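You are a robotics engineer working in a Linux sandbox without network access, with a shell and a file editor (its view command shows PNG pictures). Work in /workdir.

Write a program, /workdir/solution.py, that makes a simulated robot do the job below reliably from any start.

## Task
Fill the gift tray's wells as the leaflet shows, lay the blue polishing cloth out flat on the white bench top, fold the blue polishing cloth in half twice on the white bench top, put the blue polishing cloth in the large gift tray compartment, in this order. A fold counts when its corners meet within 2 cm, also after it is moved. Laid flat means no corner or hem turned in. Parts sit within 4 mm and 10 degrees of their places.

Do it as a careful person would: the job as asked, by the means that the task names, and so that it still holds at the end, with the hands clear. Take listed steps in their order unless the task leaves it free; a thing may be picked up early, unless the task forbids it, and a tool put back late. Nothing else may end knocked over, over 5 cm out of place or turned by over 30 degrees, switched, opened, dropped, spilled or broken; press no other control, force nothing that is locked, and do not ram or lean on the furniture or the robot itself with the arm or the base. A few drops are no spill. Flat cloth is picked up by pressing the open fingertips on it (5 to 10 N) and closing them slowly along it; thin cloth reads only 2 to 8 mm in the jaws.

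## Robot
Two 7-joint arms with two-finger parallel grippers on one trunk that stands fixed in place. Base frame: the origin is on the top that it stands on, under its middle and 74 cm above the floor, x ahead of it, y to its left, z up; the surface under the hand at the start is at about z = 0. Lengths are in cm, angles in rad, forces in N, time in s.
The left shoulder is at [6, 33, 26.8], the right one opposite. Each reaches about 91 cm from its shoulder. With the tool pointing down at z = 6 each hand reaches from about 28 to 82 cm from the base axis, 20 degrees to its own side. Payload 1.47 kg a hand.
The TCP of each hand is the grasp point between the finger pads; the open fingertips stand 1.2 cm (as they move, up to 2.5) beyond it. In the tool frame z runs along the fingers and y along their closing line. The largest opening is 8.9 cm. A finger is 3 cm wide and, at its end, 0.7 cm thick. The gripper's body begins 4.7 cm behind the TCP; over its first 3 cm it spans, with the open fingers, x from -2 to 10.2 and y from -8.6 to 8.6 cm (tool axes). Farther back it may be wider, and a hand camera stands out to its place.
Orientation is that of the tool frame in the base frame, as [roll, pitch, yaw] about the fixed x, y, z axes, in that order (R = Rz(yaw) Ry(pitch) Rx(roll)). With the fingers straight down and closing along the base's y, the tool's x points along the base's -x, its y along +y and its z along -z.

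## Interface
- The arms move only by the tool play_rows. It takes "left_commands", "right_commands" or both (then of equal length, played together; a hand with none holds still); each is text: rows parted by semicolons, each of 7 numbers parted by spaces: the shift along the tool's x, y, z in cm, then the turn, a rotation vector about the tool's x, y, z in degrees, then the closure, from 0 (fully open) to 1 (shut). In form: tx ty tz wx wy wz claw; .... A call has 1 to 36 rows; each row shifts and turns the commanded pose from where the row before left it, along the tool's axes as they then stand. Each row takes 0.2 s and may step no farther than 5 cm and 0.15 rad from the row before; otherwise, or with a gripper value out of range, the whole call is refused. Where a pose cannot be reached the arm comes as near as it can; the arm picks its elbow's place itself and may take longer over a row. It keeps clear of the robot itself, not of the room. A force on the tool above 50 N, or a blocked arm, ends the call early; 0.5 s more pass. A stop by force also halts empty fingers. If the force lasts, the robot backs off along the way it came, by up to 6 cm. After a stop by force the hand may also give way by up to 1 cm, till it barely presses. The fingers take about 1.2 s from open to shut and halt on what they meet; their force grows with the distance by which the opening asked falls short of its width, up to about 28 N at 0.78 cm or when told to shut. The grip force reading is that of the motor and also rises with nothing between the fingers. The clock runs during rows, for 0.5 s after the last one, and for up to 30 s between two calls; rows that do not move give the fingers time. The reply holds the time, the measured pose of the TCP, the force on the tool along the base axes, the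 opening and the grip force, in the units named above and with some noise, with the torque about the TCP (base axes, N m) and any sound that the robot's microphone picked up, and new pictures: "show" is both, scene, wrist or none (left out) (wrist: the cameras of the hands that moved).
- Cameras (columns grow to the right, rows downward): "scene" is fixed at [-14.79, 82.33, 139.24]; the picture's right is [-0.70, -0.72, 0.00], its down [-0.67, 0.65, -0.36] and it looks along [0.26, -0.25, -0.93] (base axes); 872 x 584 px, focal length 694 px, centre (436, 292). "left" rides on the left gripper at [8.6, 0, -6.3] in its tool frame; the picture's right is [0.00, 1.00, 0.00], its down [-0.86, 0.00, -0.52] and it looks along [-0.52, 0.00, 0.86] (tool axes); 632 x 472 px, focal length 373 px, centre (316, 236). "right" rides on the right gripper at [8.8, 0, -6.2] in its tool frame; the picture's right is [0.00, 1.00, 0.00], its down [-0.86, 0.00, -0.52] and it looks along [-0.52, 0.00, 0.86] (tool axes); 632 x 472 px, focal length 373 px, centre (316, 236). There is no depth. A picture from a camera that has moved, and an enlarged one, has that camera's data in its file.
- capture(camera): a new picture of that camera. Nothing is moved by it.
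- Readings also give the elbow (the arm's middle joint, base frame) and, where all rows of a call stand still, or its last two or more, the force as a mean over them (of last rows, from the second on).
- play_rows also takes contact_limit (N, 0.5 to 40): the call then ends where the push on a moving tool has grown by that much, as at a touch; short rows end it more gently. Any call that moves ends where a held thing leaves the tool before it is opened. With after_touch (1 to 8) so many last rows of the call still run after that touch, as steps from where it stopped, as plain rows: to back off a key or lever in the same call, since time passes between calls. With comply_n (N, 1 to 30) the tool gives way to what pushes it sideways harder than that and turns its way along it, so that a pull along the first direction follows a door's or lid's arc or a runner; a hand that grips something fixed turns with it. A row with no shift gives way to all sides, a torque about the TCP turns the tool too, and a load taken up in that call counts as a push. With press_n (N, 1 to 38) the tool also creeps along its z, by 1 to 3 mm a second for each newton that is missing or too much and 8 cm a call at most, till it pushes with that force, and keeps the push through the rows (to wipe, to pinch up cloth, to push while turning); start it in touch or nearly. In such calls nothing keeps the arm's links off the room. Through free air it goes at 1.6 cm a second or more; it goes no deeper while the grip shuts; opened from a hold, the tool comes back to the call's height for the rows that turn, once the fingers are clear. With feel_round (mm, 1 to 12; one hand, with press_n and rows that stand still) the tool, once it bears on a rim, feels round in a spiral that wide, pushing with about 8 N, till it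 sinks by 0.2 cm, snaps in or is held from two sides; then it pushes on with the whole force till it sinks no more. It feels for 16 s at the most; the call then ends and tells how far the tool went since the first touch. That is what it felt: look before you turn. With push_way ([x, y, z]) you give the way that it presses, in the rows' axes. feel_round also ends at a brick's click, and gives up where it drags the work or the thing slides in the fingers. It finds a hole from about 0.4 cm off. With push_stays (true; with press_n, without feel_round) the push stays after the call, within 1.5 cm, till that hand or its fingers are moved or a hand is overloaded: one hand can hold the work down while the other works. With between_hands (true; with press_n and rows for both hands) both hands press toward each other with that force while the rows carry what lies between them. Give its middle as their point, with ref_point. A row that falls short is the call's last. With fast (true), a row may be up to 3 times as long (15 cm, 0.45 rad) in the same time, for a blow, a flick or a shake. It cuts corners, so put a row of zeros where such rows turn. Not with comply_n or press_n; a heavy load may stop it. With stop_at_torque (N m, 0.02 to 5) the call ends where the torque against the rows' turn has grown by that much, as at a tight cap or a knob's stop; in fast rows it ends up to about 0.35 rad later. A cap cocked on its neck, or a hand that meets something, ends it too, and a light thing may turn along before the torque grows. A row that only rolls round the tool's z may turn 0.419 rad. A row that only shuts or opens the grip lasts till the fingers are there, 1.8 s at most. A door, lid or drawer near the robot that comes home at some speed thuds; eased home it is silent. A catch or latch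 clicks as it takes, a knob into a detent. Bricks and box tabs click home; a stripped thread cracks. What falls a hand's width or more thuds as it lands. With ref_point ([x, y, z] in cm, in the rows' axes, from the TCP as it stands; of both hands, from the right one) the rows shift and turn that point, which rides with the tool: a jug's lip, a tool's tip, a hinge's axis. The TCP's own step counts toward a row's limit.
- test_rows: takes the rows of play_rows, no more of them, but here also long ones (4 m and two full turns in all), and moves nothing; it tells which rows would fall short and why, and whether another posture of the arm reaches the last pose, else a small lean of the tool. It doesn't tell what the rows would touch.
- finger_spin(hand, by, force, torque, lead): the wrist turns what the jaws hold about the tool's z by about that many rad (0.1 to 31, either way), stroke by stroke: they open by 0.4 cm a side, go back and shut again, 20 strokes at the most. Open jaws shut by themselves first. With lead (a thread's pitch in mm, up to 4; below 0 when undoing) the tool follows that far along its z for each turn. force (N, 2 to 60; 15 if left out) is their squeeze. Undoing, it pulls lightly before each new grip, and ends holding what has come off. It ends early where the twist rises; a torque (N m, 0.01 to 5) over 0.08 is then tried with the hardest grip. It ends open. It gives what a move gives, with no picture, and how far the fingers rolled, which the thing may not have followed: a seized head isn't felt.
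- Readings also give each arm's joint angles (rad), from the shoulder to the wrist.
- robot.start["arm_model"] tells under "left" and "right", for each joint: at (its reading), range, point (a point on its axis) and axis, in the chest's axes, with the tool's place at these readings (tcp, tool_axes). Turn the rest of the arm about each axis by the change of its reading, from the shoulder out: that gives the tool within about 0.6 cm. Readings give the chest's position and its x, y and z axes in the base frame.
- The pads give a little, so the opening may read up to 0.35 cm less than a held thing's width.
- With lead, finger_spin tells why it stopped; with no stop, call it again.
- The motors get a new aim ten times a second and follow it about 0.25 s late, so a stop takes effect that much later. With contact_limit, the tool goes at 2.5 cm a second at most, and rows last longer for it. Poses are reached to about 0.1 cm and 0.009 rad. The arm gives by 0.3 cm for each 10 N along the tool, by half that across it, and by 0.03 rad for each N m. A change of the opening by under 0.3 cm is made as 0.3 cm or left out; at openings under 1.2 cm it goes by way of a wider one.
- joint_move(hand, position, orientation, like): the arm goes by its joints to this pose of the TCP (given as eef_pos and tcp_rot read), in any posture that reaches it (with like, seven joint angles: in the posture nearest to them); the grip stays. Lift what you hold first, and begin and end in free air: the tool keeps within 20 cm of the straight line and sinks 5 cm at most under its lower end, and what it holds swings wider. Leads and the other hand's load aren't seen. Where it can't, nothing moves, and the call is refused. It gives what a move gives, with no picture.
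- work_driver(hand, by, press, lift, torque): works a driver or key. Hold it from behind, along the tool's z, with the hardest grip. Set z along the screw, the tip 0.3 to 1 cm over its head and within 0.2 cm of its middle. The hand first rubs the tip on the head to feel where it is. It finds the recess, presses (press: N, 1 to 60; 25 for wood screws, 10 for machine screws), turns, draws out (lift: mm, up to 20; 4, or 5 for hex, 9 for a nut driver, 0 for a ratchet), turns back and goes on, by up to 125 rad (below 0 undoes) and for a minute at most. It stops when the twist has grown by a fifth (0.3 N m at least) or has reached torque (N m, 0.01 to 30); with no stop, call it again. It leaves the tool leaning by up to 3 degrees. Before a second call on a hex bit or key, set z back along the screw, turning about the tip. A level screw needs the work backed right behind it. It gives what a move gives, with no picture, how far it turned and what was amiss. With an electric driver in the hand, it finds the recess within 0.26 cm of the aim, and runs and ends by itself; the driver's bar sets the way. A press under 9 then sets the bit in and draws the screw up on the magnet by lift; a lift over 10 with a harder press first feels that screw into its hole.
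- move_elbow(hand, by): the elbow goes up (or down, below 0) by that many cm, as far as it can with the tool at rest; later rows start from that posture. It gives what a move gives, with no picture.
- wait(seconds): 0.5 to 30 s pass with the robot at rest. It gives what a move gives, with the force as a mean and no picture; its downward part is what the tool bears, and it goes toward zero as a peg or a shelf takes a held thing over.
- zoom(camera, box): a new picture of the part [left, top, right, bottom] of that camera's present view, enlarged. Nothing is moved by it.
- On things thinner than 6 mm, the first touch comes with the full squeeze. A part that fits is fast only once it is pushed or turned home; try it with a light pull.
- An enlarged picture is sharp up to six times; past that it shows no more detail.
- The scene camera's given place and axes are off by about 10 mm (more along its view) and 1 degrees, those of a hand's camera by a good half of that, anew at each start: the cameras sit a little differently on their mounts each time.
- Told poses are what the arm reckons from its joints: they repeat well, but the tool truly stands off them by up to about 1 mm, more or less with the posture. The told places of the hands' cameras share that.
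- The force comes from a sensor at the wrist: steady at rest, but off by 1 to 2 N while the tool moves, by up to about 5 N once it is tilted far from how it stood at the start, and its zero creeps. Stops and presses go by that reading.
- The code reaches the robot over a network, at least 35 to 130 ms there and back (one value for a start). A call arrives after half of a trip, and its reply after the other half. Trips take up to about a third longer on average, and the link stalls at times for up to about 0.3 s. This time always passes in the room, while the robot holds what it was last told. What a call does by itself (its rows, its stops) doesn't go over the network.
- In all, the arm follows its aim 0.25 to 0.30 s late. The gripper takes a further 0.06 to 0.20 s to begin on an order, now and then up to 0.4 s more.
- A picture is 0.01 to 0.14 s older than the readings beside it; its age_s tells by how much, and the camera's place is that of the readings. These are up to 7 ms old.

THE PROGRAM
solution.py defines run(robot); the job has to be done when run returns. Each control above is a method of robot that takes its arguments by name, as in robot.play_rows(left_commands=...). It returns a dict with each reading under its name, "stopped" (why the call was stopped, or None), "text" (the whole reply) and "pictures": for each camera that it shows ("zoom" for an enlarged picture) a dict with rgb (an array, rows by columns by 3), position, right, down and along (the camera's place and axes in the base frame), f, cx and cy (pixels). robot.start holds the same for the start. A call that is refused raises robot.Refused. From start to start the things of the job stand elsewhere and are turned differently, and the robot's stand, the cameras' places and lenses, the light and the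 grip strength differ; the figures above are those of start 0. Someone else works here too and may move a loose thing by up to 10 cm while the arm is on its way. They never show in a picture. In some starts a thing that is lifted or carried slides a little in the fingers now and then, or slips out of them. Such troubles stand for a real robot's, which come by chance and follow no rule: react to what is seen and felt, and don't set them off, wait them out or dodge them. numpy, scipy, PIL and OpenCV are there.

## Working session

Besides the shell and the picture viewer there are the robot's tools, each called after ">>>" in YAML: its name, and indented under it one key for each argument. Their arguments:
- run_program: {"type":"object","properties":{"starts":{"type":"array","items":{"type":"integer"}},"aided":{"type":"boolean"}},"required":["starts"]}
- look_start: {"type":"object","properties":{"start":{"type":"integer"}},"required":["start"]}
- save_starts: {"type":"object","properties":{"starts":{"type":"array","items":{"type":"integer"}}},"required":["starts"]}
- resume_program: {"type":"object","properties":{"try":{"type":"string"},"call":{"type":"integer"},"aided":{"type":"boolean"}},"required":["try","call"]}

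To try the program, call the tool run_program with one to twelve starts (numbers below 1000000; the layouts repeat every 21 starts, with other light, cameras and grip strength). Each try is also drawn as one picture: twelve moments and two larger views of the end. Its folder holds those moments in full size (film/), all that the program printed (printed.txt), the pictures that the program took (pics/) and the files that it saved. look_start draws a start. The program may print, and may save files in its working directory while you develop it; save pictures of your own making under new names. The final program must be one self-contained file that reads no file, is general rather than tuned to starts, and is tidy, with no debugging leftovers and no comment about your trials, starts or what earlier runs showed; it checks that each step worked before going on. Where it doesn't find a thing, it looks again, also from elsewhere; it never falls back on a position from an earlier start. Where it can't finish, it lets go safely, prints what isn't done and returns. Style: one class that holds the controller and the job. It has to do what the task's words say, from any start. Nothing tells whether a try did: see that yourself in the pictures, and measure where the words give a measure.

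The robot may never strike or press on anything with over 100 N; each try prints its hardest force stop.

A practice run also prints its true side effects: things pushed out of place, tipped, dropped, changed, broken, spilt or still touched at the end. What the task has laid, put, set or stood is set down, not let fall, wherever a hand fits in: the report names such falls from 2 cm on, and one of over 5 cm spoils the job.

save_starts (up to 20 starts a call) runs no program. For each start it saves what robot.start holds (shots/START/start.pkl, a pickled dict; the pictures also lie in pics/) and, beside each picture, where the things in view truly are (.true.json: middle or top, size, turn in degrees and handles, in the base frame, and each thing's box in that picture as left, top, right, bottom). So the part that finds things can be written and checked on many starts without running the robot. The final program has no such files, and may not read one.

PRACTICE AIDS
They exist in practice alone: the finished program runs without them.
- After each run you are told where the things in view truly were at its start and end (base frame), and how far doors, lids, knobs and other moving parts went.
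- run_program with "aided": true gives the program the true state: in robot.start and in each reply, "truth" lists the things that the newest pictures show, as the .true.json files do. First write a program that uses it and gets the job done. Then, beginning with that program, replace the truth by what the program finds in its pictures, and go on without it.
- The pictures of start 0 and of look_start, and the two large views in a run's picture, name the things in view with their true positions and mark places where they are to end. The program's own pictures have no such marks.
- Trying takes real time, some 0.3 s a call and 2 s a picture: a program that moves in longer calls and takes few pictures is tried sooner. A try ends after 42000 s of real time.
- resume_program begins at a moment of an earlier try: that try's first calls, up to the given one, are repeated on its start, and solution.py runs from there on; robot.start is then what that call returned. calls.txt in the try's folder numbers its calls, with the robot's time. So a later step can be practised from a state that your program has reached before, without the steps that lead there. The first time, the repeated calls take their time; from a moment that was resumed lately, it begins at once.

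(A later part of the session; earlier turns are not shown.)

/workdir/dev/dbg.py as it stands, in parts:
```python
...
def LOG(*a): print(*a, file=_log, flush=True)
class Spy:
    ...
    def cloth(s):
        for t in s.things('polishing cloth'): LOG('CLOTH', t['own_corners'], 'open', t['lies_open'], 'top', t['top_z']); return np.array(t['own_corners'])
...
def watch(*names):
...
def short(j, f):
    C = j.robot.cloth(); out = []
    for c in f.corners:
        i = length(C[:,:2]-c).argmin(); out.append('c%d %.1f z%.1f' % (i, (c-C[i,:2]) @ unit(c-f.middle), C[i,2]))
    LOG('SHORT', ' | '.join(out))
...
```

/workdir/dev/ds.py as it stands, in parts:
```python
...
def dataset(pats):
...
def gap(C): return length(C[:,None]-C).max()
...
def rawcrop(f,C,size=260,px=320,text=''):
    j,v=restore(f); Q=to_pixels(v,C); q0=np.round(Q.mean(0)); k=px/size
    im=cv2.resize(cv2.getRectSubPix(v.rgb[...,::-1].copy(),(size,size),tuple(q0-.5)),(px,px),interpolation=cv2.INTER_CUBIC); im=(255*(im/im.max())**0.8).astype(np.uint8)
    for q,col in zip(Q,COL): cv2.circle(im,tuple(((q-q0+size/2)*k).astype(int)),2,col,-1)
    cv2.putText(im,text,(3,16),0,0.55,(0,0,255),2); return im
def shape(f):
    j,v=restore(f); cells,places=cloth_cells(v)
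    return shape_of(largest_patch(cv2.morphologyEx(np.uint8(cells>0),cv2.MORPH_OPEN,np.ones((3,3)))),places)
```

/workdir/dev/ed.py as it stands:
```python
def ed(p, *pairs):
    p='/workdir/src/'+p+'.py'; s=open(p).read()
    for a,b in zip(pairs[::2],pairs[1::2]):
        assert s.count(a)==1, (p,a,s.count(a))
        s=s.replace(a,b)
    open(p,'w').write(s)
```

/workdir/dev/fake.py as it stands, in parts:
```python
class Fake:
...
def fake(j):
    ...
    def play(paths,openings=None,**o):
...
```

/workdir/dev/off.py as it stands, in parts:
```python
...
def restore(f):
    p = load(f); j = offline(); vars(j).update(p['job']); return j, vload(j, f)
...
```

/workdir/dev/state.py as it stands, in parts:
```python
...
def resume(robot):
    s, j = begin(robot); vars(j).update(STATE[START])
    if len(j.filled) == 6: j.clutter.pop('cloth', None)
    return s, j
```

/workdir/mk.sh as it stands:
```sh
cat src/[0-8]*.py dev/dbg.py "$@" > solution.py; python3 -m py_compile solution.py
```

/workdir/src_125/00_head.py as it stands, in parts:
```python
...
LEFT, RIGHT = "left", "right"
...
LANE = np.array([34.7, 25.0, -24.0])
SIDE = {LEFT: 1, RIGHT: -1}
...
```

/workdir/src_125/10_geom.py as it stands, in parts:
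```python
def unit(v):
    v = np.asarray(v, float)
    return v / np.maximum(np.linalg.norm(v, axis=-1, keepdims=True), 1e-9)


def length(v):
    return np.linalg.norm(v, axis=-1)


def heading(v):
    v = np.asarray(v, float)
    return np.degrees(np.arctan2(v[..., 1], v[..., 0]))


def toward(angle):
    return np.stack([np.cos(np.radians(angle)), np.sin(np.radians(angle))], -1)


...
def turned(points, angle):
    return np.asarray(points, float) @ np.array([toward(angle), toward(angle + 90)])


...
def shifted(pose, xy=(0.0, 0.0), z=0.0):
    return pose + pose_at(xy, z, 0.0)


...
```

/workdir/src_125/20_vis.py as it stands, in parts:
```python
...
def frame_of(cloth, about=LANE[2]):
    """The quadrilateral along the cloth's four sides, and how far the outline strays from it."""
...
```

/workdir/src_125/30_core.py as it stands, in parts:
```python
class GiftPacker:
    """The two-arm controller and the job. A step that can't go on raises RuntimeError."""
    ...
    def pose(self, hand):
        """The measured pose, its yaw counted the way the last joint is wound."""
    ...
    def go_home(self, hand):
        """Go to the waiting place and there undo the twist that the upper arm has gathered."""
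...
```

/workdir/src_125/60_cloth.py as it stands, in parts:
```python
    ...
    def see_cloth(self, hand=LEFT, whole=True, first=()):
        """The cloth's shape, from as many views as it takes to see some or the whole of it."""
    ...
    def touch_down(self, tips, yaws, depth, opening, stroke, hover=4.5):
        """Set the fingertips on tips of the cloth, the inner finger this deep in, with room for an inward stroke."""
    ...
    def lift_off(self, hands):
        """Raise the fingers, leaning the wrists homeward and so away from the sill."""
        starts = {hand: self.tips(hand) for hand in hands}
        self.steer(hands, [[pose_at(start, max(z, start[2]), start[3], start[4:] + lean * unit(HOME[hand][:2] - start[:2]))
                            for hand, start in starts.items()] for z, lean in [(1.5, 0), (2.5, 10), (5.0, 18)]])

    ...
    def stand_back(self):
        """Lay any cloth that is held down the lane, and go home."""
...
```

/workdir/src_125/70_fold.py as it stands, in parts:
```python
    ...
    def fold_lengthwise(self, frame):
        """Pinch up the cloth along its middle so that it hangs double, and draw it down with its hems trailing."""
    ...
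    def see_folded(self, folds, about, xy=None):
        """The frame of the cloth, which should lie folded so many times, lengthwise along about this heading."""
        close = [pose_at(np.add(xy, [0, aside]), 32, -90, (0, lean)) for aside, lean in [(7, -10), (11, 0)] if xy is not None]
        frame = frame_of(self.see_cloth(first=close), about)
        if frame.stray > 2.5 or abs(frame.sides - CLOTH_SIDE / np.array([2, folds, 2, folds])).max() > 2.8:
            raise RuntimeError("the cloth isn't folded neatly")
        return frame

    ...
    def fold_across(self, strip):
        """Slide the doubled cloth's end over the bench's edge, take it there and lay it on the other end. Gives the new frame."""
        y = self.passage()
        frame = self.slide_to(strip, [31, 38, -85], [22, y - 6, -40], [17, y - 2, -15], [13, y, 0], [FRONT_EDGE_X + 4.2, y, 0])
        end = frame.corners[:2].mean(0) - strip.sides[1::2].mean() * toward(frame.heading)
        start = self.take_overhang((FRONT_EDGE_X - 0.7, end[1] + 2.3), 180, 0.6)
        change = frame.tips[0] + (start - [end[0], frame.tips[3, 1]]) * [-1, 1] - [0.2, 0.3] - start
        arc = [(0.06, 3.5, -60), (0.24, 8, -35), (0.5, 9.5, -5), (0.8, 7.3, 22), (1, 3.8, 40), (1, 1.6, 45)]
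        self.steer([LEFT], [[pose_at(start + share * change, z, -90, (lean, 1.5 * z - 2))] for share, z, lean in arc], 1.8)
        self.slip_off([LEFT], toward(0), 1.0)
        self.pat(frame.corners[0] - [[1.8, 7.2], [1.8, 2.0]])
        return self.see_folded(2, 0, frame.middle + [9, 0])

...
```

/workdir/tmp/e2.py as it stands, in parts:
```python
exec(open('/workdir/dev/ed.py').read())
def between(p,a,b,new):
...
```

```bash
cd /workdir && cat > tmp/t15.py <<'E'
exec(open('/workdir/dev/ds.py').read())
np.set_printoptions(precision=1,floatmode='fixed',sign=' ')
R=[r for r in dataset(sys.argv[1:]) if hasattr(r,'laid')]
for r in sorted(R,key=lambda r:r.par):
    C=r.flat[:,:2]; m=C.mean(0); F=C+unit(C-m)*r.short[:,None]
    v=unit(r.pinchl[:2]-r.pinchr[:2]); h=heading(v)-90
    def d(C,h): return np.r_[turned((C[0]-C[1])[:2],-h)[::-1],turned((C[3]-C[2])[:2],-h)[::-1]][[0,2,1,3]]
    hs=lambda C:heading((C[2:].mean(0)-C[:2].mean(0))[:2])-90
    s=f'{r.name:7}{r.par} s{d(F,h)[:2]} laid{d(r.laid,-24)}'
    if hasattr(r,'edge1'): s+=f' edge{d(r.edge1,hs(r.edge1))}'
    if hasattr(r,'bench'): s+=f' bench{d(r.bench,90)*[1,-1,1,1]} pair{(r.bench[2:].mean(0)-r.bench[:2].mean(0))} G{gap(r.bench):.1f}'
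    if hasattr(r,'tray'): s+=f' {gap(r.tray):.1f}'
    print(s)
E
python3 tmp/t15.py '096_*' '10[0-5]_*' '117_*'
```

```text
096_56 hshs s[ 0.2 -0.3] laid[-0.7  0.0 -0.4 -0.7] edge[-0.7 -0.1 -0.5 -0.4] bench[-0.4 -0.4 -0.7 -0.1] pair[-0.1 -0.4  0.3] G0.9 1.1
096_59 hshs s[-0.6 -0.5] laid[-0.9 -0.7 -0.6 -1.6] edge[-1.0 -0.7 -0.6 -0.8] bench[-0.6 -1.2 -0.5 -0.8] pair[ 0.7 -0.1  0.6] G1.6 1.3
100_63 hshs s[-1.2 -0.7] laid[-0.9 -0.5 -0.3 -0.2] edge[-1.1 -0.7 -0.6  0.0] bench[-1.0 -1.4 -0.7 -0.0] pair[-0.3  0.5  0.5] G1.7 2.4
100_66 hshs s[-1.2 -0.6] laid[-1.0 -0.4 -0.6  0.2] edge[-0.9 -0.5 -0.5  0.2] bench[-0.4 -1.4 -0.5 -0.2] pair[-0.5 -0.2  0.8] G1.9 1.6
100_69 hshs s[-0.6 -0.8] laid[-0.7 -0.4 -0.8 -0.1] edge[-0.8 -0.7 -0.7  0.3] bench[-0.6 -1.7 -0.8  0.6] pair[-0.1  0.3  0.0] G1.8 1.4
100_70 hshs s[-1.4  0.2] laid[-1.6 -0.4 -0.3 -0.6] edge[-1.5 -0.5 -0.3 -0.3] bench[-0.9 -0.5 -0.7 -0.5] pair[-0.3 -0.4  0.8] G1.5 1.9
100_72 hshs s[-0.0 -1.3] laid[-5.4 -1.1  0.1 -1.3] edge[-5.6 -1.4  0.1  0.1] bench[-5.3 -1.7  1.4  0.3] pair[ 2.5  0.5 -0.4] G6.2 3.9
100_74 hshs s[ 0.6  0.8] laid[-0.3  0.2  0.0 -0.4] edge[-0.5 -0.6 -0.0 -0.4] bench[ 0.0 -0.2 -0.2 -0.2] pair[ 0.5  0.4  0.3] G1.0 1.5
105_75 hshs s[ 0.5  0.4] laid[ 0.2  0.4 -0.1 -1.4] edge[-0.1  0.1 -0.1 -0.7] bench[ 0.3 -0.3 -0.1 -0.3] pair[-0.5  0.2  0.7] G1.1 1.6
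117_88 hshs s[-0.7 -1.1] laid[-0.6 -0.7  0.1 -1.4] edge[-0.7 -0.9 -0.0 -1.0] bench[-0.6 -2.0  0.0 -0.9] pair[ 0.1 -2.1  0.2] G2.8 2.2
117_90 hshs s[-2.1 -1.7] laid[-1.2 -0.8 -1.0  0.1] edge[-1.4 -0.8 -1.0  0.2] bench[-1.0 -1.5 -1.2  0.8] pair[ 0.8 -0.3  1.1] G2.8 3.5
117_92 hshs s[-0.3 -1.6] laid[-0.5 -0.5 -0.1  0.3] edge[-0.7 -0.6 -0.4  0.4] bench[-0.8 -1.6 -0.4  0.3] pair[ 0.3 -0.4  0.1] G1.7
117_93 hshs s[-1.3 -1.5] laid[-1.1 -1.0 -0.4 -1.3] edge[-1.2 -1.1 -0.4 -1.0] bench[-1.0 -1.3 -0.2 -1.1] pair[ 1.1 -1.0  0.1] G2.3 1.7
117_96 hshs s[-0.4  1.4] laid[ 1.5 -2.6 -0.8 -1.4]
096_51 shsh s[ 0.2  0.9] laid[ 0.6  1.1  0.1 -0.6] edge[ 0.6  0.9  0.1 -0.3] bench[ 0.6  0.4  0.1 -0.5] pair[ 0.6  0.4  0.8] G1.4 1.8
096_55 shsh s[ 0.4  2.0] laid[ 1.2 -2.9 -5.8 -0.7]
096_61 shsh s[ 0.7  0.9] laid[ 1.1  1.2  0.1 -0.8] edge[ 1.2  0.5  0.1 -0.9] bench[ 1.4  0.5 -0.0 -1.4] pair[ 0.9 -1.1  0.7] G2.9 23.8
100_64 shsh s[-0.3  0.2] laid[-0.0  0.5 -0.8  0.1] edge[-0.1  0.3 -0.6  0.5] bench[-0.3 -0.2 -0.3  0.1] pair[ 1.1  0.0  1.0] G1.7 1.8
100_65 shsh s[-0.1 -0.6] laid[ 0.9  0.2 -2.2 -0.6] edge[ 0.9 -0.4 -2.2 -0.8] bench[ 1.4 -0.4 -1.4 -0.9] pair[ 1.0  1.0  0.4] G2.9 2.9
100_67 shsh s[ 0.8  1.8] laid[ 2.1  2.8  1.2 -3.6] edge[ 2.2  2.7  1.0 -3.4] bench[ 2.3  2.9  0.5 -3.3] pair[ 1.3 -1.4  0.1] G5.1 4.9
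100_68 shsh s[ 0.2  0.8] laid[ 0.1  0.3 -0.8 -0.9] edge[ 0.0  0.3 -0.6 -0.8] bench[ 0.2 -0.4 -0.7 -0.8] pair[-0.3  0.8  0.2] G1.6 1.5
100_71 shsh s[-0.6  0.9] laid[ 0.4  1.1  0.4 -0.4] edge[ 0.3  0.2  0.4 -0.6] bench[ 0.2  0.6  0.5 -0.8] pair[-0.2  0.1  0.9] G1.3 1.8
100_73 shsh s[ 0.7  1.8] laid[ 2.0  1.3 -0.6 -0.0] edge[ 0.9  1.2 -0.7 -0.1] bench[ 1.4  0.1 -1.0  0.0] pair[ 0.6  0.9  0.5] G2.0 2.2
105_76 shsh s[ 1.0  1.7] laid[ 0.9  1.5 -0.5 -0.6] edge[ 0.7  0.9 -0.4 -0.7] bench[ 0.4  0.1 -0.2 -0.7] pair[-0.2 -0.1  0.7] G0.9 1.3
105_79 shsh s[ 0.5  0.4] laid[ 1.4  0.6 -0.1 -0.7] edge[ 1.1  0.3 -0.1 -0.7] bench[ 0.7 -0.2 -0.1 -0.7] pair[ 0.2 -0.4  0.7] G1.2 1.5
105_80 shsh s[ 0.0 -1.2] laid[ 0.5  1.0 -1.4 -0.8] edge[ 0.3  0.8 -1.3 -0.3] bench[-0.1  0.1 -0.7 -0.2] pair[-0.2 -0.1  0.5] G0.7 1.1
105_81 shsh s[-0.9  0.7] laid[-0.2  1.3  0.4 -0.3] edge[-0.6  1.1  0.2 -0.3] bench[ 0.2  0.8 -0.0 -0.5] pair[ 0.4 -0.4  0.9] G1.5 2.1
105_82 shsh s[ 0.3  1.0] laid[ 0.8  1.5 -0.0 -1.4] edge[ 0.7  1.1 -0.1 -1.3] bench[ 0.7  1.0 -0.0 -1.1] pair[ 1.0 -0.0  0.6] G2.0 1.5
105_84 shsh s[ 0.2  1.2] laid[ 1.0  1.0 -0.1 -0.5] edge[ 0.4  0.9 -0.4 -0.4] bench[ 0.5  0.5 -0.1 -0.4] pair[ 0.2  0.3  0.8] G1.2 1.5
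105_85 shsh s[ 0.6  1.5] laid[ 1.3  1.5  0.2 -0.5] edge[ 0.8  1.0  0.2 -0.5] bench[ 1.0  1.2  0.4 -0.5] pair[ 0.4  0.5  0.5] G1.6 2.6
105_86 shsh s[ 1.0  1.1] laid[ 1.6  0.5  0.3 -0.9] edge[ 0.8  0.7  0.0 -1.0] bench[ 0.8  0.6  0.1 -0.7] pair[-0.2 -0.5  0.6] G1.2 1.7
117_87 shsh s[-0.2 -1.0] laid[-0.0 -0.3 -0.1 -0.3] edge[-0.1 -0.3  0.1 -0.2] bench[-0.2 -0.4  0.0 -0.3] pair[-0.4  0.5  0.2] G0.9 1.6
117_89 shsh s[-0.2 -0.5] laid[ 1.0  0.5 -0.5 -0.9] edge[ 0.9  0.2 -0.3 -0.8] bench[ 0.6 -0.2 -0.3 -0.8] pair[ 0.9 -0.8  0.5] G1.9 1.6
117_91 shsh s[ 0.7  1.1] laid[ 0.5  1.8 -0.0 -1.2] edge[ 0.6  1.4  0.1 -1.1] bench[ 0.6  1.1  0.1 -1.0] pair[ 1.3 -1.0  0.9] G2.8 1.8
117_92 shsh s[ 0.7  1.0] laid[ 0.0  0.7 -0.7  0.1] edge[ 0.0 -0.0 -0.6  0.3] bench[ 0.0 -0.2 -0.4 -0.0] pair[ 0.3 -0.1  0.6] G1.3 1.4
117_94 shsh s[-0.6  1.4] laid[ 0.4  1.5  0.4 -1.0] edge[ 0.4  1.3  0.5 -1.0] bench[ 0.4  0.5  0.4 -0.5] pair[ 0.6 -0.1  0.9] G1.5 1.2
117_95 shsh s[ 0.7  0.9] laid[ 0.9  1.1  0.3 -0.4] edge[ 0.3  1.1  0.2 -0.5] bench[ 0.3  0.5  0.1 -0.6] pair[ 0.9 -0.5  0.8] G1.9 2.3
117_96 shsh s[ 1.2  1.2] laid[ 0.8  1.6  0.2 -0.4]
117_96 shsh s[ 0.2  1.9] laid[ 1.0  2.1 -0.1 -0.9]
117_97 shsh s[ 0.5  1.5] laid[ 1.2  2.1  0.0 -1.6] edge[ 1.3  1.5  0.1 -1.3] bench[ 1.4  1.1  0.1 -2.0] pair[ 0.3 -0.4  0.5] G2.5 1.4
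117_98 shsh s[ 1.1  1.1] laid[ 1.1  1.9  0.6 -0.7] edge[ 1.0  1.5  0.7 -0.7] bench[ 1.0  0.7  0.2 -0.4] pair[ 0.5 -0.4  0.8] G1.7 2.7
```

```bash
cd /workdir && cat > tmp/t16.py <<'E'
exec(open('/workdir/dev/ds.py').read())
R=[r for r in dataset(['117_*']) if hasattr(r,'bench')]
ims=[rawcrop(r.bench_f,r.bench,110,320,'%s %.1f'%(r.name,gap(r.bench))) for r in R]
cv2.imwrite('/workdir/tmp/a.png',np.vstack([np.hstack(ims[i:i+4]) for i in (0,4,8)]))
E
python3 tmp/t16.py
```

```text
(no output)
```

View /workdir/tmp/a.png

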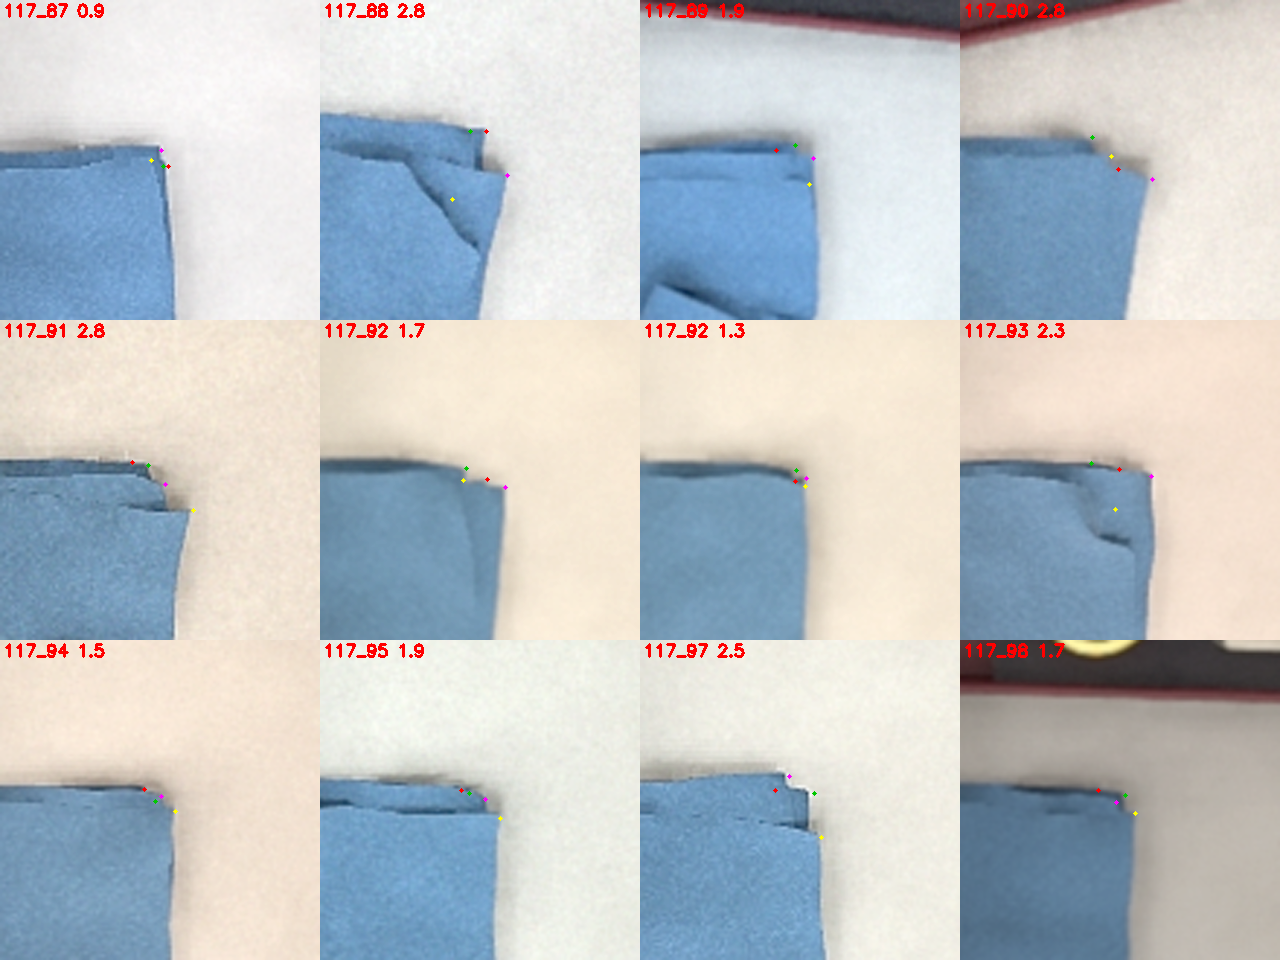

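```bash
cd /workdir && cat > tmp/t17.py <<'E'
exec(open('/workdir/dev/ds.py').read())
np.set_printoptions(precision=1,floatmode='fixed',sign=' ')
R=[r for r in dataset(sys.argv[1:]) if hasattr(r,'laid')]
out=[]
for r in R:
    f=frame_of(shape(r.flat_f))
    sk=np.diff(length(f.corners[:2]-f.corners[2:]))[0]
    def d(C,h): return np.r_[turned((C[0]-C[1])[:2],-h)[::-1],turned((C[3]-C[2])[:2],-h)[::-1]][[0,2,1,3]]
    out.append((abs(sk),f'{r.name:7}{r.par} skew {sk:4.1f} sides {f.sides} laid{d(r.laid,-24)} lifted{d(r.lifted,-24)} zl {r.lifted[:,2]} '+(f'G{gap(r.bench):.1f}' if hasattr(r,'bench') else '')))
for _,s in sorted(out): print(s)
E
python3 tmp/t17.py '096_*' '10[0-5]_*' '117_*'; grep -h 'fold_lengthwise' runs/117_start97/log.txt | grep -v cap | cut -c1-170
```

```text
100_64 shsh skew -0.1 sides [ 28.8  28.2  29.1  29.0] laid[-0.0  0.5 -0.8  0.1] lifted[  0.1   0.5 -13.1 -11.7] zl [ 0.4  0.5  0.1  0.4] G1.7
105_80 shsh skew  0.1 sides [ 29.1  29.2  28.3  28.6] laid[ 0.5  1.0 -1.4 -0.8] lifted[  0.1   0.5 -12.8 -11.8] zl [ 0.1  0.1  0.4  0.1] G0.7
117_96 hshs skew  0.1 sides [ 27.7  28.9  29.5  28.4] laid[ 1.5 -2.6 -0.8 -1.4] lifted[ -1.5  -1.4 -10.8  -8.1] zl [ 0.1  0.1  0.1  0.4] 
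096_56 hshs skew  0.2 sides [ 28.9  27.8  28.8  28.8] laid[-0.7  0.0 -0.4 -0.7] lifted[ -0.3  -0.1 -12.9 -12.8] zl [ 0.1  0.1  0.5  0.4] G0.9
100_65 shsh skew -0.2 sides [ 29.3  27.5  28.8  28.5] laid[ 0.9  0.2 -2.2 -0.6] lifted[  0.6  -0.8 -12.2 -12.3] zl [ 0.1  0.1  0.9  0.5] G2.9
117_89 shsh skew -0.2 sides [ 29.0  29.2  29.0  28.6] laid[ 1.0  0.5 -0.5 -0.9] lifted[  0.6   0.0 -12.9 -12.5] zl [ 0.5  0.8  0.4  0.1] G1.9
117_87 shsh skew -0.3 sides [ 29.6  29.3  28.9  28.8] laid[-0.0 -0.3 -0.1 -0.3] lifted[ -0.4  -0.9 -12.9 -12.3] zl [ 0.1  0.1  0.3  0.5] G0.9
105_81 shsh skew  0.4 sides [ 28.4  28.1  29.3  29.6] laid[-0.2  1.3  0.4 -0.3] lifted[ -0.8   0.8 -13.2 -11.9] zl [ 0.5  0.9  0.7  0.1] G1.5
096_59 hshs skew -0.4 sides [ 29.2  28.7  28.9  29.2] laid[-0.9 -0.7 -0.6 -1.6] lifted[ -0.5  -0.6 -12.9 -12.7] zl [ 0.1  0.5  0.1  0.4] G1.6
100_72 hshs skew  0.5 sides [ 29.5  28.4  27.6  28.8] laid[-5.4 -1.1  0.1 -1.3] lifted[ -0.8  -1.6 -13.9 -13.0] zl [ 0.7  1.4  0.1  0.1] G6.2
100_68 shsh skew  0.6 sides [ 28.9  29.1  29.0  28.3] laid[ 0.1  0.3 -0.8 -0.9] lifted[  0.2  -0.2 -14.4 -11.8] zl [ 0.4  1.1  0.3  0.1] G1.6
117_94 shsh skew  0.7 sides [ 28.7  28.0  29.4  29.2] laid[ 0.4  1.5  0.4 -1.0] lifted[  0.2   1.5 -14.0 -12.2] zl [ 0.1  0.3  0.1  0.1] G1.5
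100_63 hshs skew -0.8 sides [ 29.1  29.0  28.6  28.8] laid[-0.9 -0.5 -0.3 -0.2] lifted[ -0.6  -0.7 -14.4 -12.4] zl [ 0.1  0.6  1.0  0.1] G1.7
105_79 shsh skew  0.8 sides [ 29.0  28.9  29.3  29.5] laid[ 1.4  0.6 -0.1 -0.7] lifted[  0.3  -0.1 -12.5 -11.6] zl [ 0.1  1.4  0.7  0.1] G1.2
105_75 hshs skew  0.8 sides [ 29.2  28.5  29.1  28.9] laid[ 0.2  0.4 -0.1 -1.4] lifted[  0.3  -0.2 -13.1 -11.8] zl [ 0.3  0.4  0.3  0.1] G1.1
100_74 hshs skew  0.9 sides [ 29.0  28.8  29.0  28.7] laid[-0.3  0.2  0.0 -0.4] lifted[  0.4   0.1 -14.0 -12.2] zl [ 0.1  0.2  0.1  0.2] G1.0
100_71 shsh skew  0.9 sides [ 28.3  28.2  29.4  28.8] laid[ 0.4  1.1  0.4 -0.4] lifted[ -0.3   0.7 -13.7 -12.4] zl [ 0.1  0.6  0.6  0.6] G1.3
100_70 hshs skew -1.0 sides [ 29.0  28.3  29.6  28.4] laid[-1.6 -0.4 -0.3 -0.6] lifted[ -0.9   0.2 -12.0 -11.9] zl [ 0.9  0.8  0.1  0.4] G1.5
100_66 hshs skew -1.0 sides [ 29.2  28.7  29.3  29.0] laid[-1.0 -0.4 -0.6  0.2] lifted[ -0.4  -0.6 -13.2 -14.1] zl [ 0.8  0.1  0.8  0.4] G1.9
100_69 hshs skew -1.0 sides [ 29.0  28.3  28.6  28.9] laid[-0.7 -0.4 -0.8 -0.1] lifted[ -0.3  -0.2 -13.2 -10.6] zl [ 0.1  0.5  0.8  0.1] G1.8
096_51 shsh skew  1.0 sides [ 28.4  28.5  29.3  29.3] laid[ 0.6  1.1  0.1 -0.6] lifted[  0.5   0.6 -13.3 -13.4] zl [ 0.5  0.6  0.6  0.1] G1.4
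105_84 shsh skew  1.1 sides [ 28.8  28.3  29.3  29.5] laid[ 1.0  1.0 -0.1 -0.5] lifted[  0.6   0.7 -14.1 -12.5] zl [ 0.6  0.1  0.3  0.1] G1.2
117_88 hshs skew -1.2 sides [ 29.0  28.7  28.8  28.8] laid[-0.6 -0.7  0.1 -1.4] lifted[ -0.4  -1.3 -12.2 -13.2] zl [ 0.1  0.2  0.5  0.7] G2.8
117_92 hshs skew -1.2 sides [ 29.0  29.1  28.5  28.8] laid[-0.5 -0.5 -0.1  0.3] lifted[  1.0  -0.8 -13.9 -10.9] zl [ 0.1  0.3  0.7  0.1] G1.7
105_86 shsh skew  1.2 sides [ 28.7  28.5  28.7  28.7] laid[ 1.6  0.5  0.3 -0.9] lifted[  0.8   0.8 -13.9 -10.7] zl [ 0.2  1.0  0.1  0.1] G1.2
105_82 shsh skew  1.3 sides [ 28.9  28.3  29.4  29.3] laid[ 0.8  1.5 -0.0 -1.4] lifted[  0.3   0.7 -13.6 -11.6] zl [ 0.5  0.1  0.3  0.1] G2.0
096_61 shsh skew  1.3 sides [ 28.8  28.4  29.2  29.1] laid[ 1.1  1.2  0.1 -0.8] lifted[  0.9   0.6 -13.7 -12.7] zl [ 0.7  0.9  1.0  0.9] G2.9
096_55 shsh skew  1.4 sides [ 26.9  27.8  29.6  28.6] laid[ 1.2 -2.9 -5.8 -0.7] lifted[  0.3  -2.3 -11.5 -12.8] zl [ 0.1  0.1  0.1  1.5] 
117_92 shsh skew  1.4 sides [ 28.6  28.6  28.9  28.8] laid[ 0.0  0.7 -0.7  0.1] lifted[  0.0   0.4 -13.5 -13.3] zl [ 0.1  0.1  0.9  0.6] G1.3
117_91 shsh skew  1.4 sides [ 29.0  28.5  29.2  29.3] laid[ 0.5  1.8 -0.0 -1.2] lifted[  0.3   0.9 -12.9 -12.2] zl [ 0.4  0.1  0.1  0.1] G2.8
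117_93 hshs skew -1.4 sides [ 29.2  28.8  28.9  28.7] laid[-1.1 -1.0 -0.4 -1.3] lifted[ -1.0  -1.2 -13.3 -12.5] zl [ 0.1  0.1  0.8  0.6] G2.3
105_85 shsh skew  1.5 sides [ 28.5  28.0  28.9  29.0] laid[ 1.3  1.5  0.2 -0.5] lifted[  1.1   1.7 -12.7 -12.4] zl [ 0.3  0.1  0.6  0.1] G1.6
117_97 shsh skew  1.5 sides [ 28.6  28.6  29.2  28.8] laid[ 1.2  2.1  0.0 -1.6] lifted[  1.1   1.7 -12.5 -12.2] zl [ 0.1  0.1  0.7  0.6] G2.5
117_95 shsh skew  1.5 sides [ 29.1  28.7  29.2  29.2] laid[ 0.9  1.1  0.3 -0.4] lifted[  0.6   0.9 -12.6 -11.7] zl [ 0.1  0.1  0.1  0.9] G1.9
117_98 shsh skew  1.6 sides [ 28.8  28.2  28.9  28.8] laid[ 1.1  1.9  0.6 -0.7] lifted[  0.9   1.2 -12.9 -11.5] zl [ 0.3  0.1  0.5  0.1] G1.7
100_73 shsh skew  1.6 sides [ 29.0  28.8  28.7  28.7] laid[ 2.0  1.3 -0.6 -0.0] lifted[  0.8   0.7 -10.7 -12.8] zl [ 1.0  0.1  0.6  0.1] G2.0
105_76 shsh skew  1.6 sides [ 29.2  29.1  29.2  28.8] laid[ 0.9  1.5 -0.5 -0.6] lifted[  0.9   1.5 -13.2 -11.9] zl [ 0.1  0.1  0.1  0.1] G0.9
117_96 shsh skew  1.7 sides [ 28.4  27.8  28.4  28.6] laid[ 1.0  2.1 -0.1 -0.9] lifted[  0.1   1.1 -13.8 -13.5] zl [ 0.6  0.8  0.7  0.1] 
117_96 shsh skew  1.9 sides [ 28.7  27.7  28.7  28.0] laid[ 0.8  1.6  0.2 -0.4] lifted[  0.9   1.2 -12.8 -12.3] zl [ 0.3  0.1  0.4  0.1] 
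100_67 shsh skew  1.9 sides [ 28.9  28.6  29.1  29.1] laid[ 2.1  2.8  1.2 -3.6] lifted[  1.8   2.2 -11.9 -13.2] zl [ 0.1  0.1  0.3  0.2] G5.1
117_90 hshs skew -2.1 sides [ 27.9  28.9  28.5  27.8] laid[-1.2 -0.8 -1.0  0.1] lifted[ -1.3  -1.4 -13.3 -12.1] zl [ 0.1  0.8  0.1  0.1] G2.8
#356 [950s t=641] pack_cloth>fold_lengthwise>touch_down l [  39.1    36.8     3.37 -110.1     0.06    0.1 ] z=3.37 F=[ 0.   0.1 -0.6] M=[-1.  0.  1.] w=3.97,g=0.0 q3,7=0.
#356 [950s t=641] pack_cloth>fold_lengthwise>touch_down r [  31.05   15.29    3.2  -110.1     0.24   -0.27] z=3.2 F=[ 0.8 -1.3  0. ] M=[20. 12.  0.] w=4.0,g=0.1 q3,7=0.1,
#357 [953s t=643] pack_cloth>fold_lengthwise>touch_down l [  39.03   36.79    2.55 -110.5     0.01    0.12] z=2.55 F=[0.2 0.5 0.2] M=[-3.  0.  0.] w=3.97,g=0.2 q3,7=0.5,1
#357 [953s t=643] pack_cloth>fold_lengthwise>touch_down r [  31.06   15.23    2.62 -110.61    0.01    0.12] z=2.62 F=[ 0.9 -1.  -0.1] M=[16. 13.  0.] w=4.0,g=0.1 q3,7=0.1
#358 [982s t=651] pack_cloth>fold_lengthwise>pinch l [  39.19   36.83    2.58 -110.73   -0.19   -0.24] z=2.58 F=[-0.2  0.8  6.4] M=[-7.  1.  0.] w=0.19,g=25.0 q3,7=0.5,1.
#358 [982s t=651] pack_cloth>fold_lengthwise>pinch r [  31.21   15.47    2.6  -110.67   -0.47   -0.19] z=2.6 F=[ 2.4 -1.1  8.2] M=[10. 11.  2.] w=0.25,g=5.5 q3,7=0.1,-0.1
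#359 [989s t=653] fold_lengthwise>steer l [  42.98   34.09   12.14 -113.78    2.31    4.74] z=12.14 F=[-0.3 -0.1 -0.7] M=[-5. -1.  2.] w=0.19,g=25.1 q3,7=0.5,0.9
#359 [989s t=653] fold_lengthwise>steer r [  33.44   12.46   11.96 -113.86   -1.38   -4.34] z=11.96 F=[ 0.9 -0.9 -0.2] M=[21. 11.  1.] w=0.19,g=5.2 q3,7=0.1,-0.1
#362 [1012s t=659] fold_lengthwise>steer l [  30.39   40.3     3.52 -113.76  -11.48   23.6 ] z=3.52 F=[-0.1 -0.6 -0.5] M=[-5.  2. -2.] w=0.19,g=24.9 q3,7=-0.0,-0.1
#362 [1012s t=659] fold_lengthwise>steer r [  20.53   17.96    3.46 -113.84  -25.37   -7.67] z=3.46 F=[ 1.9 -0.4  0.1] M=[15. 23. 10.] w=0.19,g=4.6 q3,7=-0.0,1.0
#365 [1025s t=665] fold_lengthwise>slip_off l [  27.33   41.73    9.24 -113.78  -11.37   23.55] z=9.24 F=[-0.3  0.4 -0.8] M=[-9. -6.  1.] w=1.8,g=0.1 q3,7=0.7,-0.2
#365 [1025s t=665] fold_lengthwise>slip_off r [  17.42   19.24    9.25 -113.91  -25.43   -7.62] z=9.25 F=[ 1.6 -1.4 -0.4] M=[20. 19. 11.] w=1.8,g=0.0 q3,7=0.0,0.9
```

```bash
cd /workdir && cat dev/st.py; cat dev/e53.py; cat dev/e42.py; cat dev/off.py; cat dev/fake.py | head -60; sed -n '1,200p' src/10_geom.py | grep -n '^def '; grep -n '^#35[0-5]\|^#34[5-9]' runs/117_start97/log.txt | cut -c1-150
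```

```text
import sys,glob,pickle
# states for resuming: RUN_startN[:call] ...
S={}
for a in sys.argv[1:]:
    run,call=(a+':99999').split(':')[:2]
    fs=[f for f in sorted(glob.glob(f'/workdir/runs/{run}/c*.pkl'),key=lambda f:int(f.split('/c')[-1][:-4])) if int(f.split('/c')[-1][:-4])<=int(call)]
    p=pickle.load(open(fs[-1],'rb'))['job']; S[run.split('start')[1]]={k:p[k] for k in ('mount','white','tray','leaflet','clutter','filled','loose')}
open('/workdir/dev/state.py','w').write('STATE = _pk.loads(%r)\n'%pickle.dumps(S)+'''import os, re
START = re.findall(r'start(\\d+)', os.getcwd())[-1]
def resume(robot):
    s, j = begin(robot); vars(j).update(STATE[START])
    if len(j.filled) == 6: j.clutter.pop('cloth', None)
    return s, j
''')
@guarded
def run(robot):
    s, j = resume(robot); watch('lay_in_tray>move')
    frame = j.see_folded(2, 0, (3, 49))
    j.slide([*frame.middle, 0], [14, frame.middle[1], 0])
    j.lay_in_tray(j.see_folded(2, 0, (16, 49)))
    j.see_folded(2, j.tray[2], j.on_tray(COMPARTMENT))
SPREAD_ROUNDS=2
_fl = GiftPacker.fold_lengthwise
GiftPacker.fold_lengthwise = lambda j, f: (short(j, f), _fl(j, f))
@guarded
def run(robot):
    s, j = resume(robot); watch('fold_lengthwise>steer', 'fold_across>slip_off', 'fold_across>steer', 'lay_in_tray>move')
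    j.pack_cloth(); print('DONE')
import glob, pickle, sys
src=''.join(open(f).read() for f in sorted(glob.glob('/workdir/src/[0-8]*.py')))
exec(compile(src,'src','exec'))
np.set_printoptions(precision=2, suppress=True, linewidth=200)
P = lambda *a: np.array((list(a)+[0, 0])[:6], float)
def offline(n=1):
    return GiftPacker(SimpleNamespace(start=pickle.load(open(f'/workdir/shots/{n}/start.pkl','rb'))))
sys.path[:0]=['/workdir/dev','/workdir']
from geo import load
from montage import montage
def vload(j, f):
    p = load(f); j.now.update(p['st']); v = j.view_of(p['cam'], p); v.truth = p['truth']; v.rgb = p['rgb']; v.file = f; v.p = p; return v
KIND = {'brooch mount':'brooch','polish phial':'phial','pill pot':'pot','thimble':'thimble','napkin ring':'ring'}
def restore(f):
    p = load(f); j = offline(); vars(j).update(p['job']); return j, vload(j, f)
def why(j, v, kind, floor=0.0):
    for px in outlines(v, *part_colour(v, kind), convex=kind!="phial"):
        flat = to_level(v, px, 2.2+floor); f = robust_fit(lambda x: part_errors(v, PARTS[kind], px, x, floor), flat.mean(0))
        print(v.file[-8:], kind, px.mean(0), f.x, 'area %.2f' % (area(flat)/PARTS[kind].width**2), stands_out(v, kind, px), 'err', np.percentile(abs(f.fun), [50, 75]), 'room %.1f' % j.room_distance(np.linspace([*flat.mean(0), 2.2+floor], v.origin, 30)).min())
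def show(v, kind, c, floor=0.0, size=110):
    q0 = np.round(to_pixels(v, np.r_[c, floor+2.0])); k = 330/size
    im = cv2.resize(cv2.getRectSubPix(v.rgb[..., ::-1].copy(), (size, size), tuple(q0-.5)), None, fx=k, fy=k, interpolation=cv2.INTER_CUBIC); im = (255*(im/255.)**0.7).astype(np.uint8)
    for px in outlines(v, *part_colour(v, kind), convex=kind!="phial"):
        for q in px: cv2.circle(im, tuple(((q-q0+size/2)*k).astype(int)), 1, (0, 255, 0))
    for z, r in PARTS[kind].profile:
        for q in to_pixels(v, at_height(c+r*toward(np.arange(0, 360, 8.)), floor+z)): cv2.circle(im, tuple(((q-q0+size/2)*k).astype(int)), 0, (255, 255, 0))
    return im
class Fake:
    """kinematic stand-in"""
    def __init__(s,j): s.j=j
def fake(j):
    import time
    t=[time.time()]
    def play(paths,openings=None,**o):
        m=j.margins({h:np.array(p) for h,p in paths.items()}).min()
        for h,p in paths.items():
            p=np.array(p); st=np.vstack([j.pose(h),p]); A=axes_of(st)
            assert length(np.diff(st[:,:3],axis=0)).max()<5 and Rotation.from_matrix(A[:-1].transpose(0,2,1)@A[1:]).magnitude().max()<0.15
            if openings is not None: j.opening[h]=np.ravel(openings)[-1]; j.now[h+'_width']=max(0.3,j.opening[h])
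            p[-1,2]=max(p[-1,2],2.5*-axes_of(p[-1])[2,2])
            j.now[h+'_joint angles']=sweep(h,j.now[h+'_joint angles'],p,1,[]).joints; j.now[h+'_eef_pos']=p[-1,:3]; j.now[h+'_tcp_rot']=Rotation.from_matrix(axes_of(p[-1])).as_euler('xyz')
        import traceback
        print('%.0fs'%(time.time()-t[0]),'>'.join(x.name for x in traceback.extract_stack()[-5:-1] if x.name not in('<module>','follow','move'))[-40:],'m=%.1f'%m,*[np.round(j.pose(h)).astype(int) for h in paths]); t[0]=time.time(); return False
    j.play=play
def explain(j,h,way,width=4.6):
    lead=j.steps([j.pose(h),way[0]],8.0,25.0); P_=np.array([*lead,*j.steps(way,1.5)]); a=sweep(h,j.now[h+'_joint angles'],P_,width,[]); n=len(lead)-1
    print(np.round(way[0]),'joint %.1f room %.1f clutter %.1f'%(a.room[n:].min(),(j.room_distance(a.centres)-a.radii)[n:].min(),(j.clutter_distance(a.centres)-a.radii)[n:].min()),'all %.1f'%j.margin({h:way},width),a.joints)
_bw=GiftPacker.best_way
def bw(j,h,ways,width,*a,**k):
    try: return _bw(j,h,ways,width,*a,**k)
    except RuntimeError:
        print(j.now[h+'_joint angles'])
        for w in ways[:6]: explain(j,h,w,width)
        raise
GiftPacker.best_way=bw
def _gh(j,h):
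    j.travel(h,HOME[h]); home=HOME[h]; q=[np.radians(heading(home[:2] - SHOULDER[h][:2])) * JOINT_SENSE[h][0], -0.3, 0.0, 2.3, 0.0, 1.1, 0.0]
    j.now[h+'_joint angles']=sweep(h,q,np.tile(home,(3,1)),OPEN,[]).joints
GiftPacker.go_home=_gh
3:def unit(v):
8:def length(v):
12:def heading(v):
17:def toward(angle):
21:def wrap(angle, period=360.0):
25:def turned(points, angle):
29:def pose_at(xy, z, yaw, lean=(0.0, 0.0)):
33:def raised(pose, z):
37:def axes_of(poses):
46:def pose_of(position, axes):
53:def fingertip(width):
58:def tip_pose(xy, z, yaw, lean=(0.0, 0.0), width=0.2):
65:def shifted(pose, xy=(0.0, 0.0), z=0.0):
69:def box_distance(points, low, high):
75:def link_frames(hand, joints):
88:def sweep(hand, joints, poses, width, load):
119:def lean_to_reach(xy):
125:def in_lane(along, across=0.0):
334:#345 [932s t=616] see_corner>along_diagonal>steer l [ 17.68  17.13   3.99 115.07   7.38  -9.71] z=3.99 F=[-0.1  0.5 -0.8] M=[-4. -1.  1.] w=7.47,g
335:#347 cap left finish_off><genexpr>>sharpen>_seec>see_corner>look
338:#348 [935s t=620] __exit__>hand_at>steer l [ 33.31  26.36   7.43 114.85  -0.76  18.01] z=7.43 F=[ 0.2  0.4 -0.8] M=[-8.  4. -1.] w=1.27,g=0.0 q3,7
339:#349 [938s t=624] go_home>travel>move l [  32.01   58.     24.03 -135.08    0.02   -0.02] z=24.03 F=[-0.1  0.2 -0.7] M=[-2. -1.  0.] w=1.27,g=0.0 
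340:#350 [940s t=628] look_from>travel>move l [  32.     22.21   43.99 -114.34   -9.22  -18.97] z=43.99 F=[-0.4  0.1 -0.3] M=[ 1. -6. -2.] w=8.87,g=0.
341:#352 cap left work>pack_cloth>spread_cloth>see_cloth>look_from>look
343:#353 [944s t=632] go_home>travel>move l [  31.84   57.73   24.05 -134.74   -0.19   -0.14] z=24.05 F=[ 0.   0.3 -0.5] M=[-4.  0.  0.] w=8.87,g=0.0 
347:#354 [946s t=635] touch_down>travel>move l [  38.92   36.95    6.93 -110.5     0.05    0.04] z=6.93 F=[-0.2 -0.2 -0.7] M=[ 3. -2.  0.] w=3.97,g=0.
348:#355 [948s t=638] touch_down>travel>move r [  30.94   15.23    7.   -110.61    0.06    0.22] z=7.0 F=[ 0.7 -1.3 -0.2] M=[20. 10.  0.] w=4.0,g=0.1 
```

```bash
cd /workdir && python3 - <<'E'
exec(open('dev/ed.py').read())
ed('70_fold','- [0.2, 0.3] - start','- [0.33, 0.27] - start')
E
cat > dev/x_stretch.py <<'E'
def stretch(self, frame, force, depth=9.0, by=2.5):
    ends = min(frame.corners[[0, 2]], frame.corners[[3, 1]], key=lambda ends: length(ends[0] - ends[1]))
    tips = {hand: SimpleNamespace(xy=xy, inward=heading(frame.middle - xy)) for hand, xy in zip(SIDE, ends)}
    self.touch_down(tips, dict.fromkeys(SIDE, LANE[2] - 90), depth, 1.3, -by)
    self.play({hand: [shifted(self.pose(hand), -out * toward(tip.inward)) for out in np.r_[[0]*4, np.arange(0, by, 0.2)]] for hand, tip in tips.items()}, press_n=force)
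    self.lift_off(SIDE)
GiftPacker.stretch = stretch
E
cat > tmp/t18.py <<'E'
exec(open('/workdir/dev/ds.py').read()); exec(open('/workdir/dev/fake.py').read()); exec(open('/workdir/dev/x_stretch.py').read())
for r in dataset(['117_start97','117_start90','117_start93']):
    j,v=restore(r.flat_f); f=frame_of(shape(r.flat_f)); fake(j); print(r.name, f.corners)
    j.go_home(LEFT); j.stretch(f,4); j.stand_back()
E
python3 tmp/t18.py
cat > dev/e54.py <<'E'
def diag(j):
    j.stand_back(); f = frame_of(j.see_cloth()); C = j.robot.cloth(); LOG('NOTE diag', length(f.corners[:2]-f.corners[2:]), 'true', length(C[:2,:2]-C[2:,:2])); return f
@guarded
def run(robot):
    s, j = resume(robot); watch('fold_lengthwise>steer')
    f = diag(j)
    for force in (3, 8):
        j.stretch(f, force); f = diag(j)
    short(j, f); j.fold_lengthwise(f); j.stand_back(); j.see_folded(1, LANE[2]-90)
E
python3 dev/st.py 117_start97:353 117_start90:277 117_start93:383 117_start98:302; sh mk.sh dev/state.py dev/x_stretch.py dev/e54.py
```

```text
117_90 [[53.51 34.5 ]
 [42.5   8.81]
 [15.49 19.16]
 [27.76 44.85]]
0s _gh>travel m=7.0 [  32   58   24 -135    0    0]
0s touch_down>travel m=1.9 [  31   37    7 -159    0    0]
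0s touch_down>travel m=3.2 [  39   16    7 -157  -12    0]
0s stretch>touch_down m=1.6 [  31   37    3 -159    0    0] [  39   16    3 -157    0    0]
0s stretch>touch_down m=1.6 [  31   37    3 -159    0    0] [  39   16    2 -157    0    0]
0s stretch m=1.4 [  30   39    3 -159    0    0] [  40   14    2 -157    0    0]
0s stretch>lift_off>steer m=0.7 [  30   40    7 -159    2   18] [  40   14    7 -157  -11  -15]
0s _gh>travel m=3.4 [  27   -4   26 -120    0    0]
0s _gh>travel m=4.3 [  32   58   24 -135    0    0]
117_93 [[53.57 33.09]
 [40.29  7.1 ]
 [14.33 19.44]
 [27.51 45.12]]
0s _gh>travel m=3.1 [  32   58   24 -135    0    0]
0s touch_down>travel m=1.7 [  30   37    7 -161    0    0]
0s touch_down>travel m=3.6 [  37   15    7 -162  -12    0]
0s stretch>touch_down m=1.4 [  30   37    3 -161    0    0] [  38   15    3 -162    0    0]
0s stretch>touch_down m=1.4 [  30   37    2 -161    0    0] [  38   15    2 -162    0    0]
0s stretch m=1.3 [  29   39    2 -161    0    0] [  38   13    2 -162    0    0]
0s stretch>lift_off>steer m=1.0 [  30   40    7 -161    2   18] [  38   12    7 -162  -10  -15]
0s _gh>travel m=4.7 [  27   -4   26 -120    0    0]
0s _gh>travel m=4.2 [  32   58   24 -135    0    0]
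117_97 [[53.17 33.97]
 [43.13  7.22]
 [16.57 17.88]
 [26.68 45.32]]
0s _gh>travel m=3.2 [  32   58   24 -135    0    0]
0s touch_down>travel m=3.9 [ 45  31   7 -67 -22   4]
0s touch_down>travel m=2.4 [ 24  21   7 -66 -12   0]
0s stretch>touch_down m=0.3 [ 45  31   3 -67   0   0] [ 24  21   3 -66   0   0]
0s stretch>touch_down m=1.0 [ 45  31   2 -67   0   0] [ 24  21   2 -66   0   0]
0s stretch m=2.0 [ 48  32   2 -67   0   0] [ 22  20   3 -66   0   0]
0s stretch>lift_off>steer m=0.7 [ 47  32   7 -67  -9  15] [ 22  20   7 -66   4 -18]
0s _gh>travel m=6.2 [  27   -4   26 -120    0    0]
0s _gh>travel m=4.3 [  32   58   24 -135    0    0]
```

>>> resume_program:
  try: "117_start97"
  call: 353
  aided: true

```text
start 97: the program ran to its end; ended at 643 s after 5 calls; force stops 0; side effects: none; picture: runs/126_start97/film.png
truly, at the start (base frame, cm): gift tray middle [22.8, 80.4, 1.1], turned -95.0 degrees; napkin ring middle [29.4, 58.1, 1.4], turned -91.0 degrees; thimble middle [32.0, 25.1, 1.4], turned -76.0 degrees; napkin ring middle [34.8, 64.9, 1.4], turned -70.0 degrees; pill pot middle [42.9, 38.7, 1.6], turned -109.0 degrees; polish phial middle [43.1, 45.4, 2.6], turned -81.0 degrees; brooch mount middle [11.8, 95.6, 1.3], turned -85.0 degrees; blue polishing cloth middle [19.5, 44.7, 1.6], its own corners [[13.7, 49.4, 0.1], [9.6, 43.4, 1.0], [29.2, 41.0, 0.1], [22.7, 53.4, 0.1]], 26% lying open; white bench top top [29.6, 19.2, 0.0], turned -90.0 degrees; large gift tray compartment top [16.6, 80.9, 0.4], turned -95.0 degrees; yellow t-shirt middle [19.9, -7.1, 3.2], its own corners (two of the hem, then the upper outer ends) [[12.0, -7.5, 0.1], [19.2, -6.7, 0.1], [24.8, -16.9, 0.1], [14.4, 0.6, 0.1]], the middle of its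 top edge [28.3, -9.3, 0.5], 20% lying open
truly, at the end (base frame, cm): gift tray middle [22.9, 80.4, 1.1], turned -95.0 degrees; brooch mount middle [35.1, 73.0, 1.8], turned -4.0 degrees; blue polishing cloth middle [35.1, 25.9, 0.2], its own corners [[27.2, 44.2, 1.0], [52.6, 33.5, 0.9], [43.2, 7.4, 0.1], [16.8, 17.8, 0.1]], 96% lying open; white bench top top [29.6, 19.2, 0.0], turned -90.0 degrees; yellow t-shirt middle [19.9, -7.1, 3.2], its own corners (two of the hem, then the upper outer ends) [[12.0, -7.5, 0.1], [19.2, -6.7, 0.1], [24.8, -16.9, 0.1], [14.4, 0.6, 0.1]], the middle of its top edge [28.3, -9.3, 0.5], 20% lying open; leaflet middle [52.2, 73.4, 13.3], turned -92.0 degrees
FAIL RuntimeError('no room for the right hand')
```

```bash
cd /workdir; d=$(ls -d runs/* | tail -1); echo $d; grep -h 'NOTE\|stretch \|FAIL\|!!\|CLOTH\|SHORT' $d/log.txt | cut -c1-190
```

```text
runs/126_start97
CLOTH [[27.2, 44.2, 1.0], [52.6, 33.5, 0.9], [43.2, 7.4, 0.1], [16.8, 17.8, 0.1]] open 0.96 top 1.3
CLOTH [[27.2, 44.2, 1.0], [52.6, 33.5, 0.9], [43.2, 7.4, 0.1], [16.8, 17.8, 0.1]] open 0.96 top 1.3
NOTE diag [39.91 41.47] true [40.13 39.09]
    !! RAISE no room for the right hand run>run>stretch>touch_down>best_way
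FAIL Traceback (most recent call last):
```

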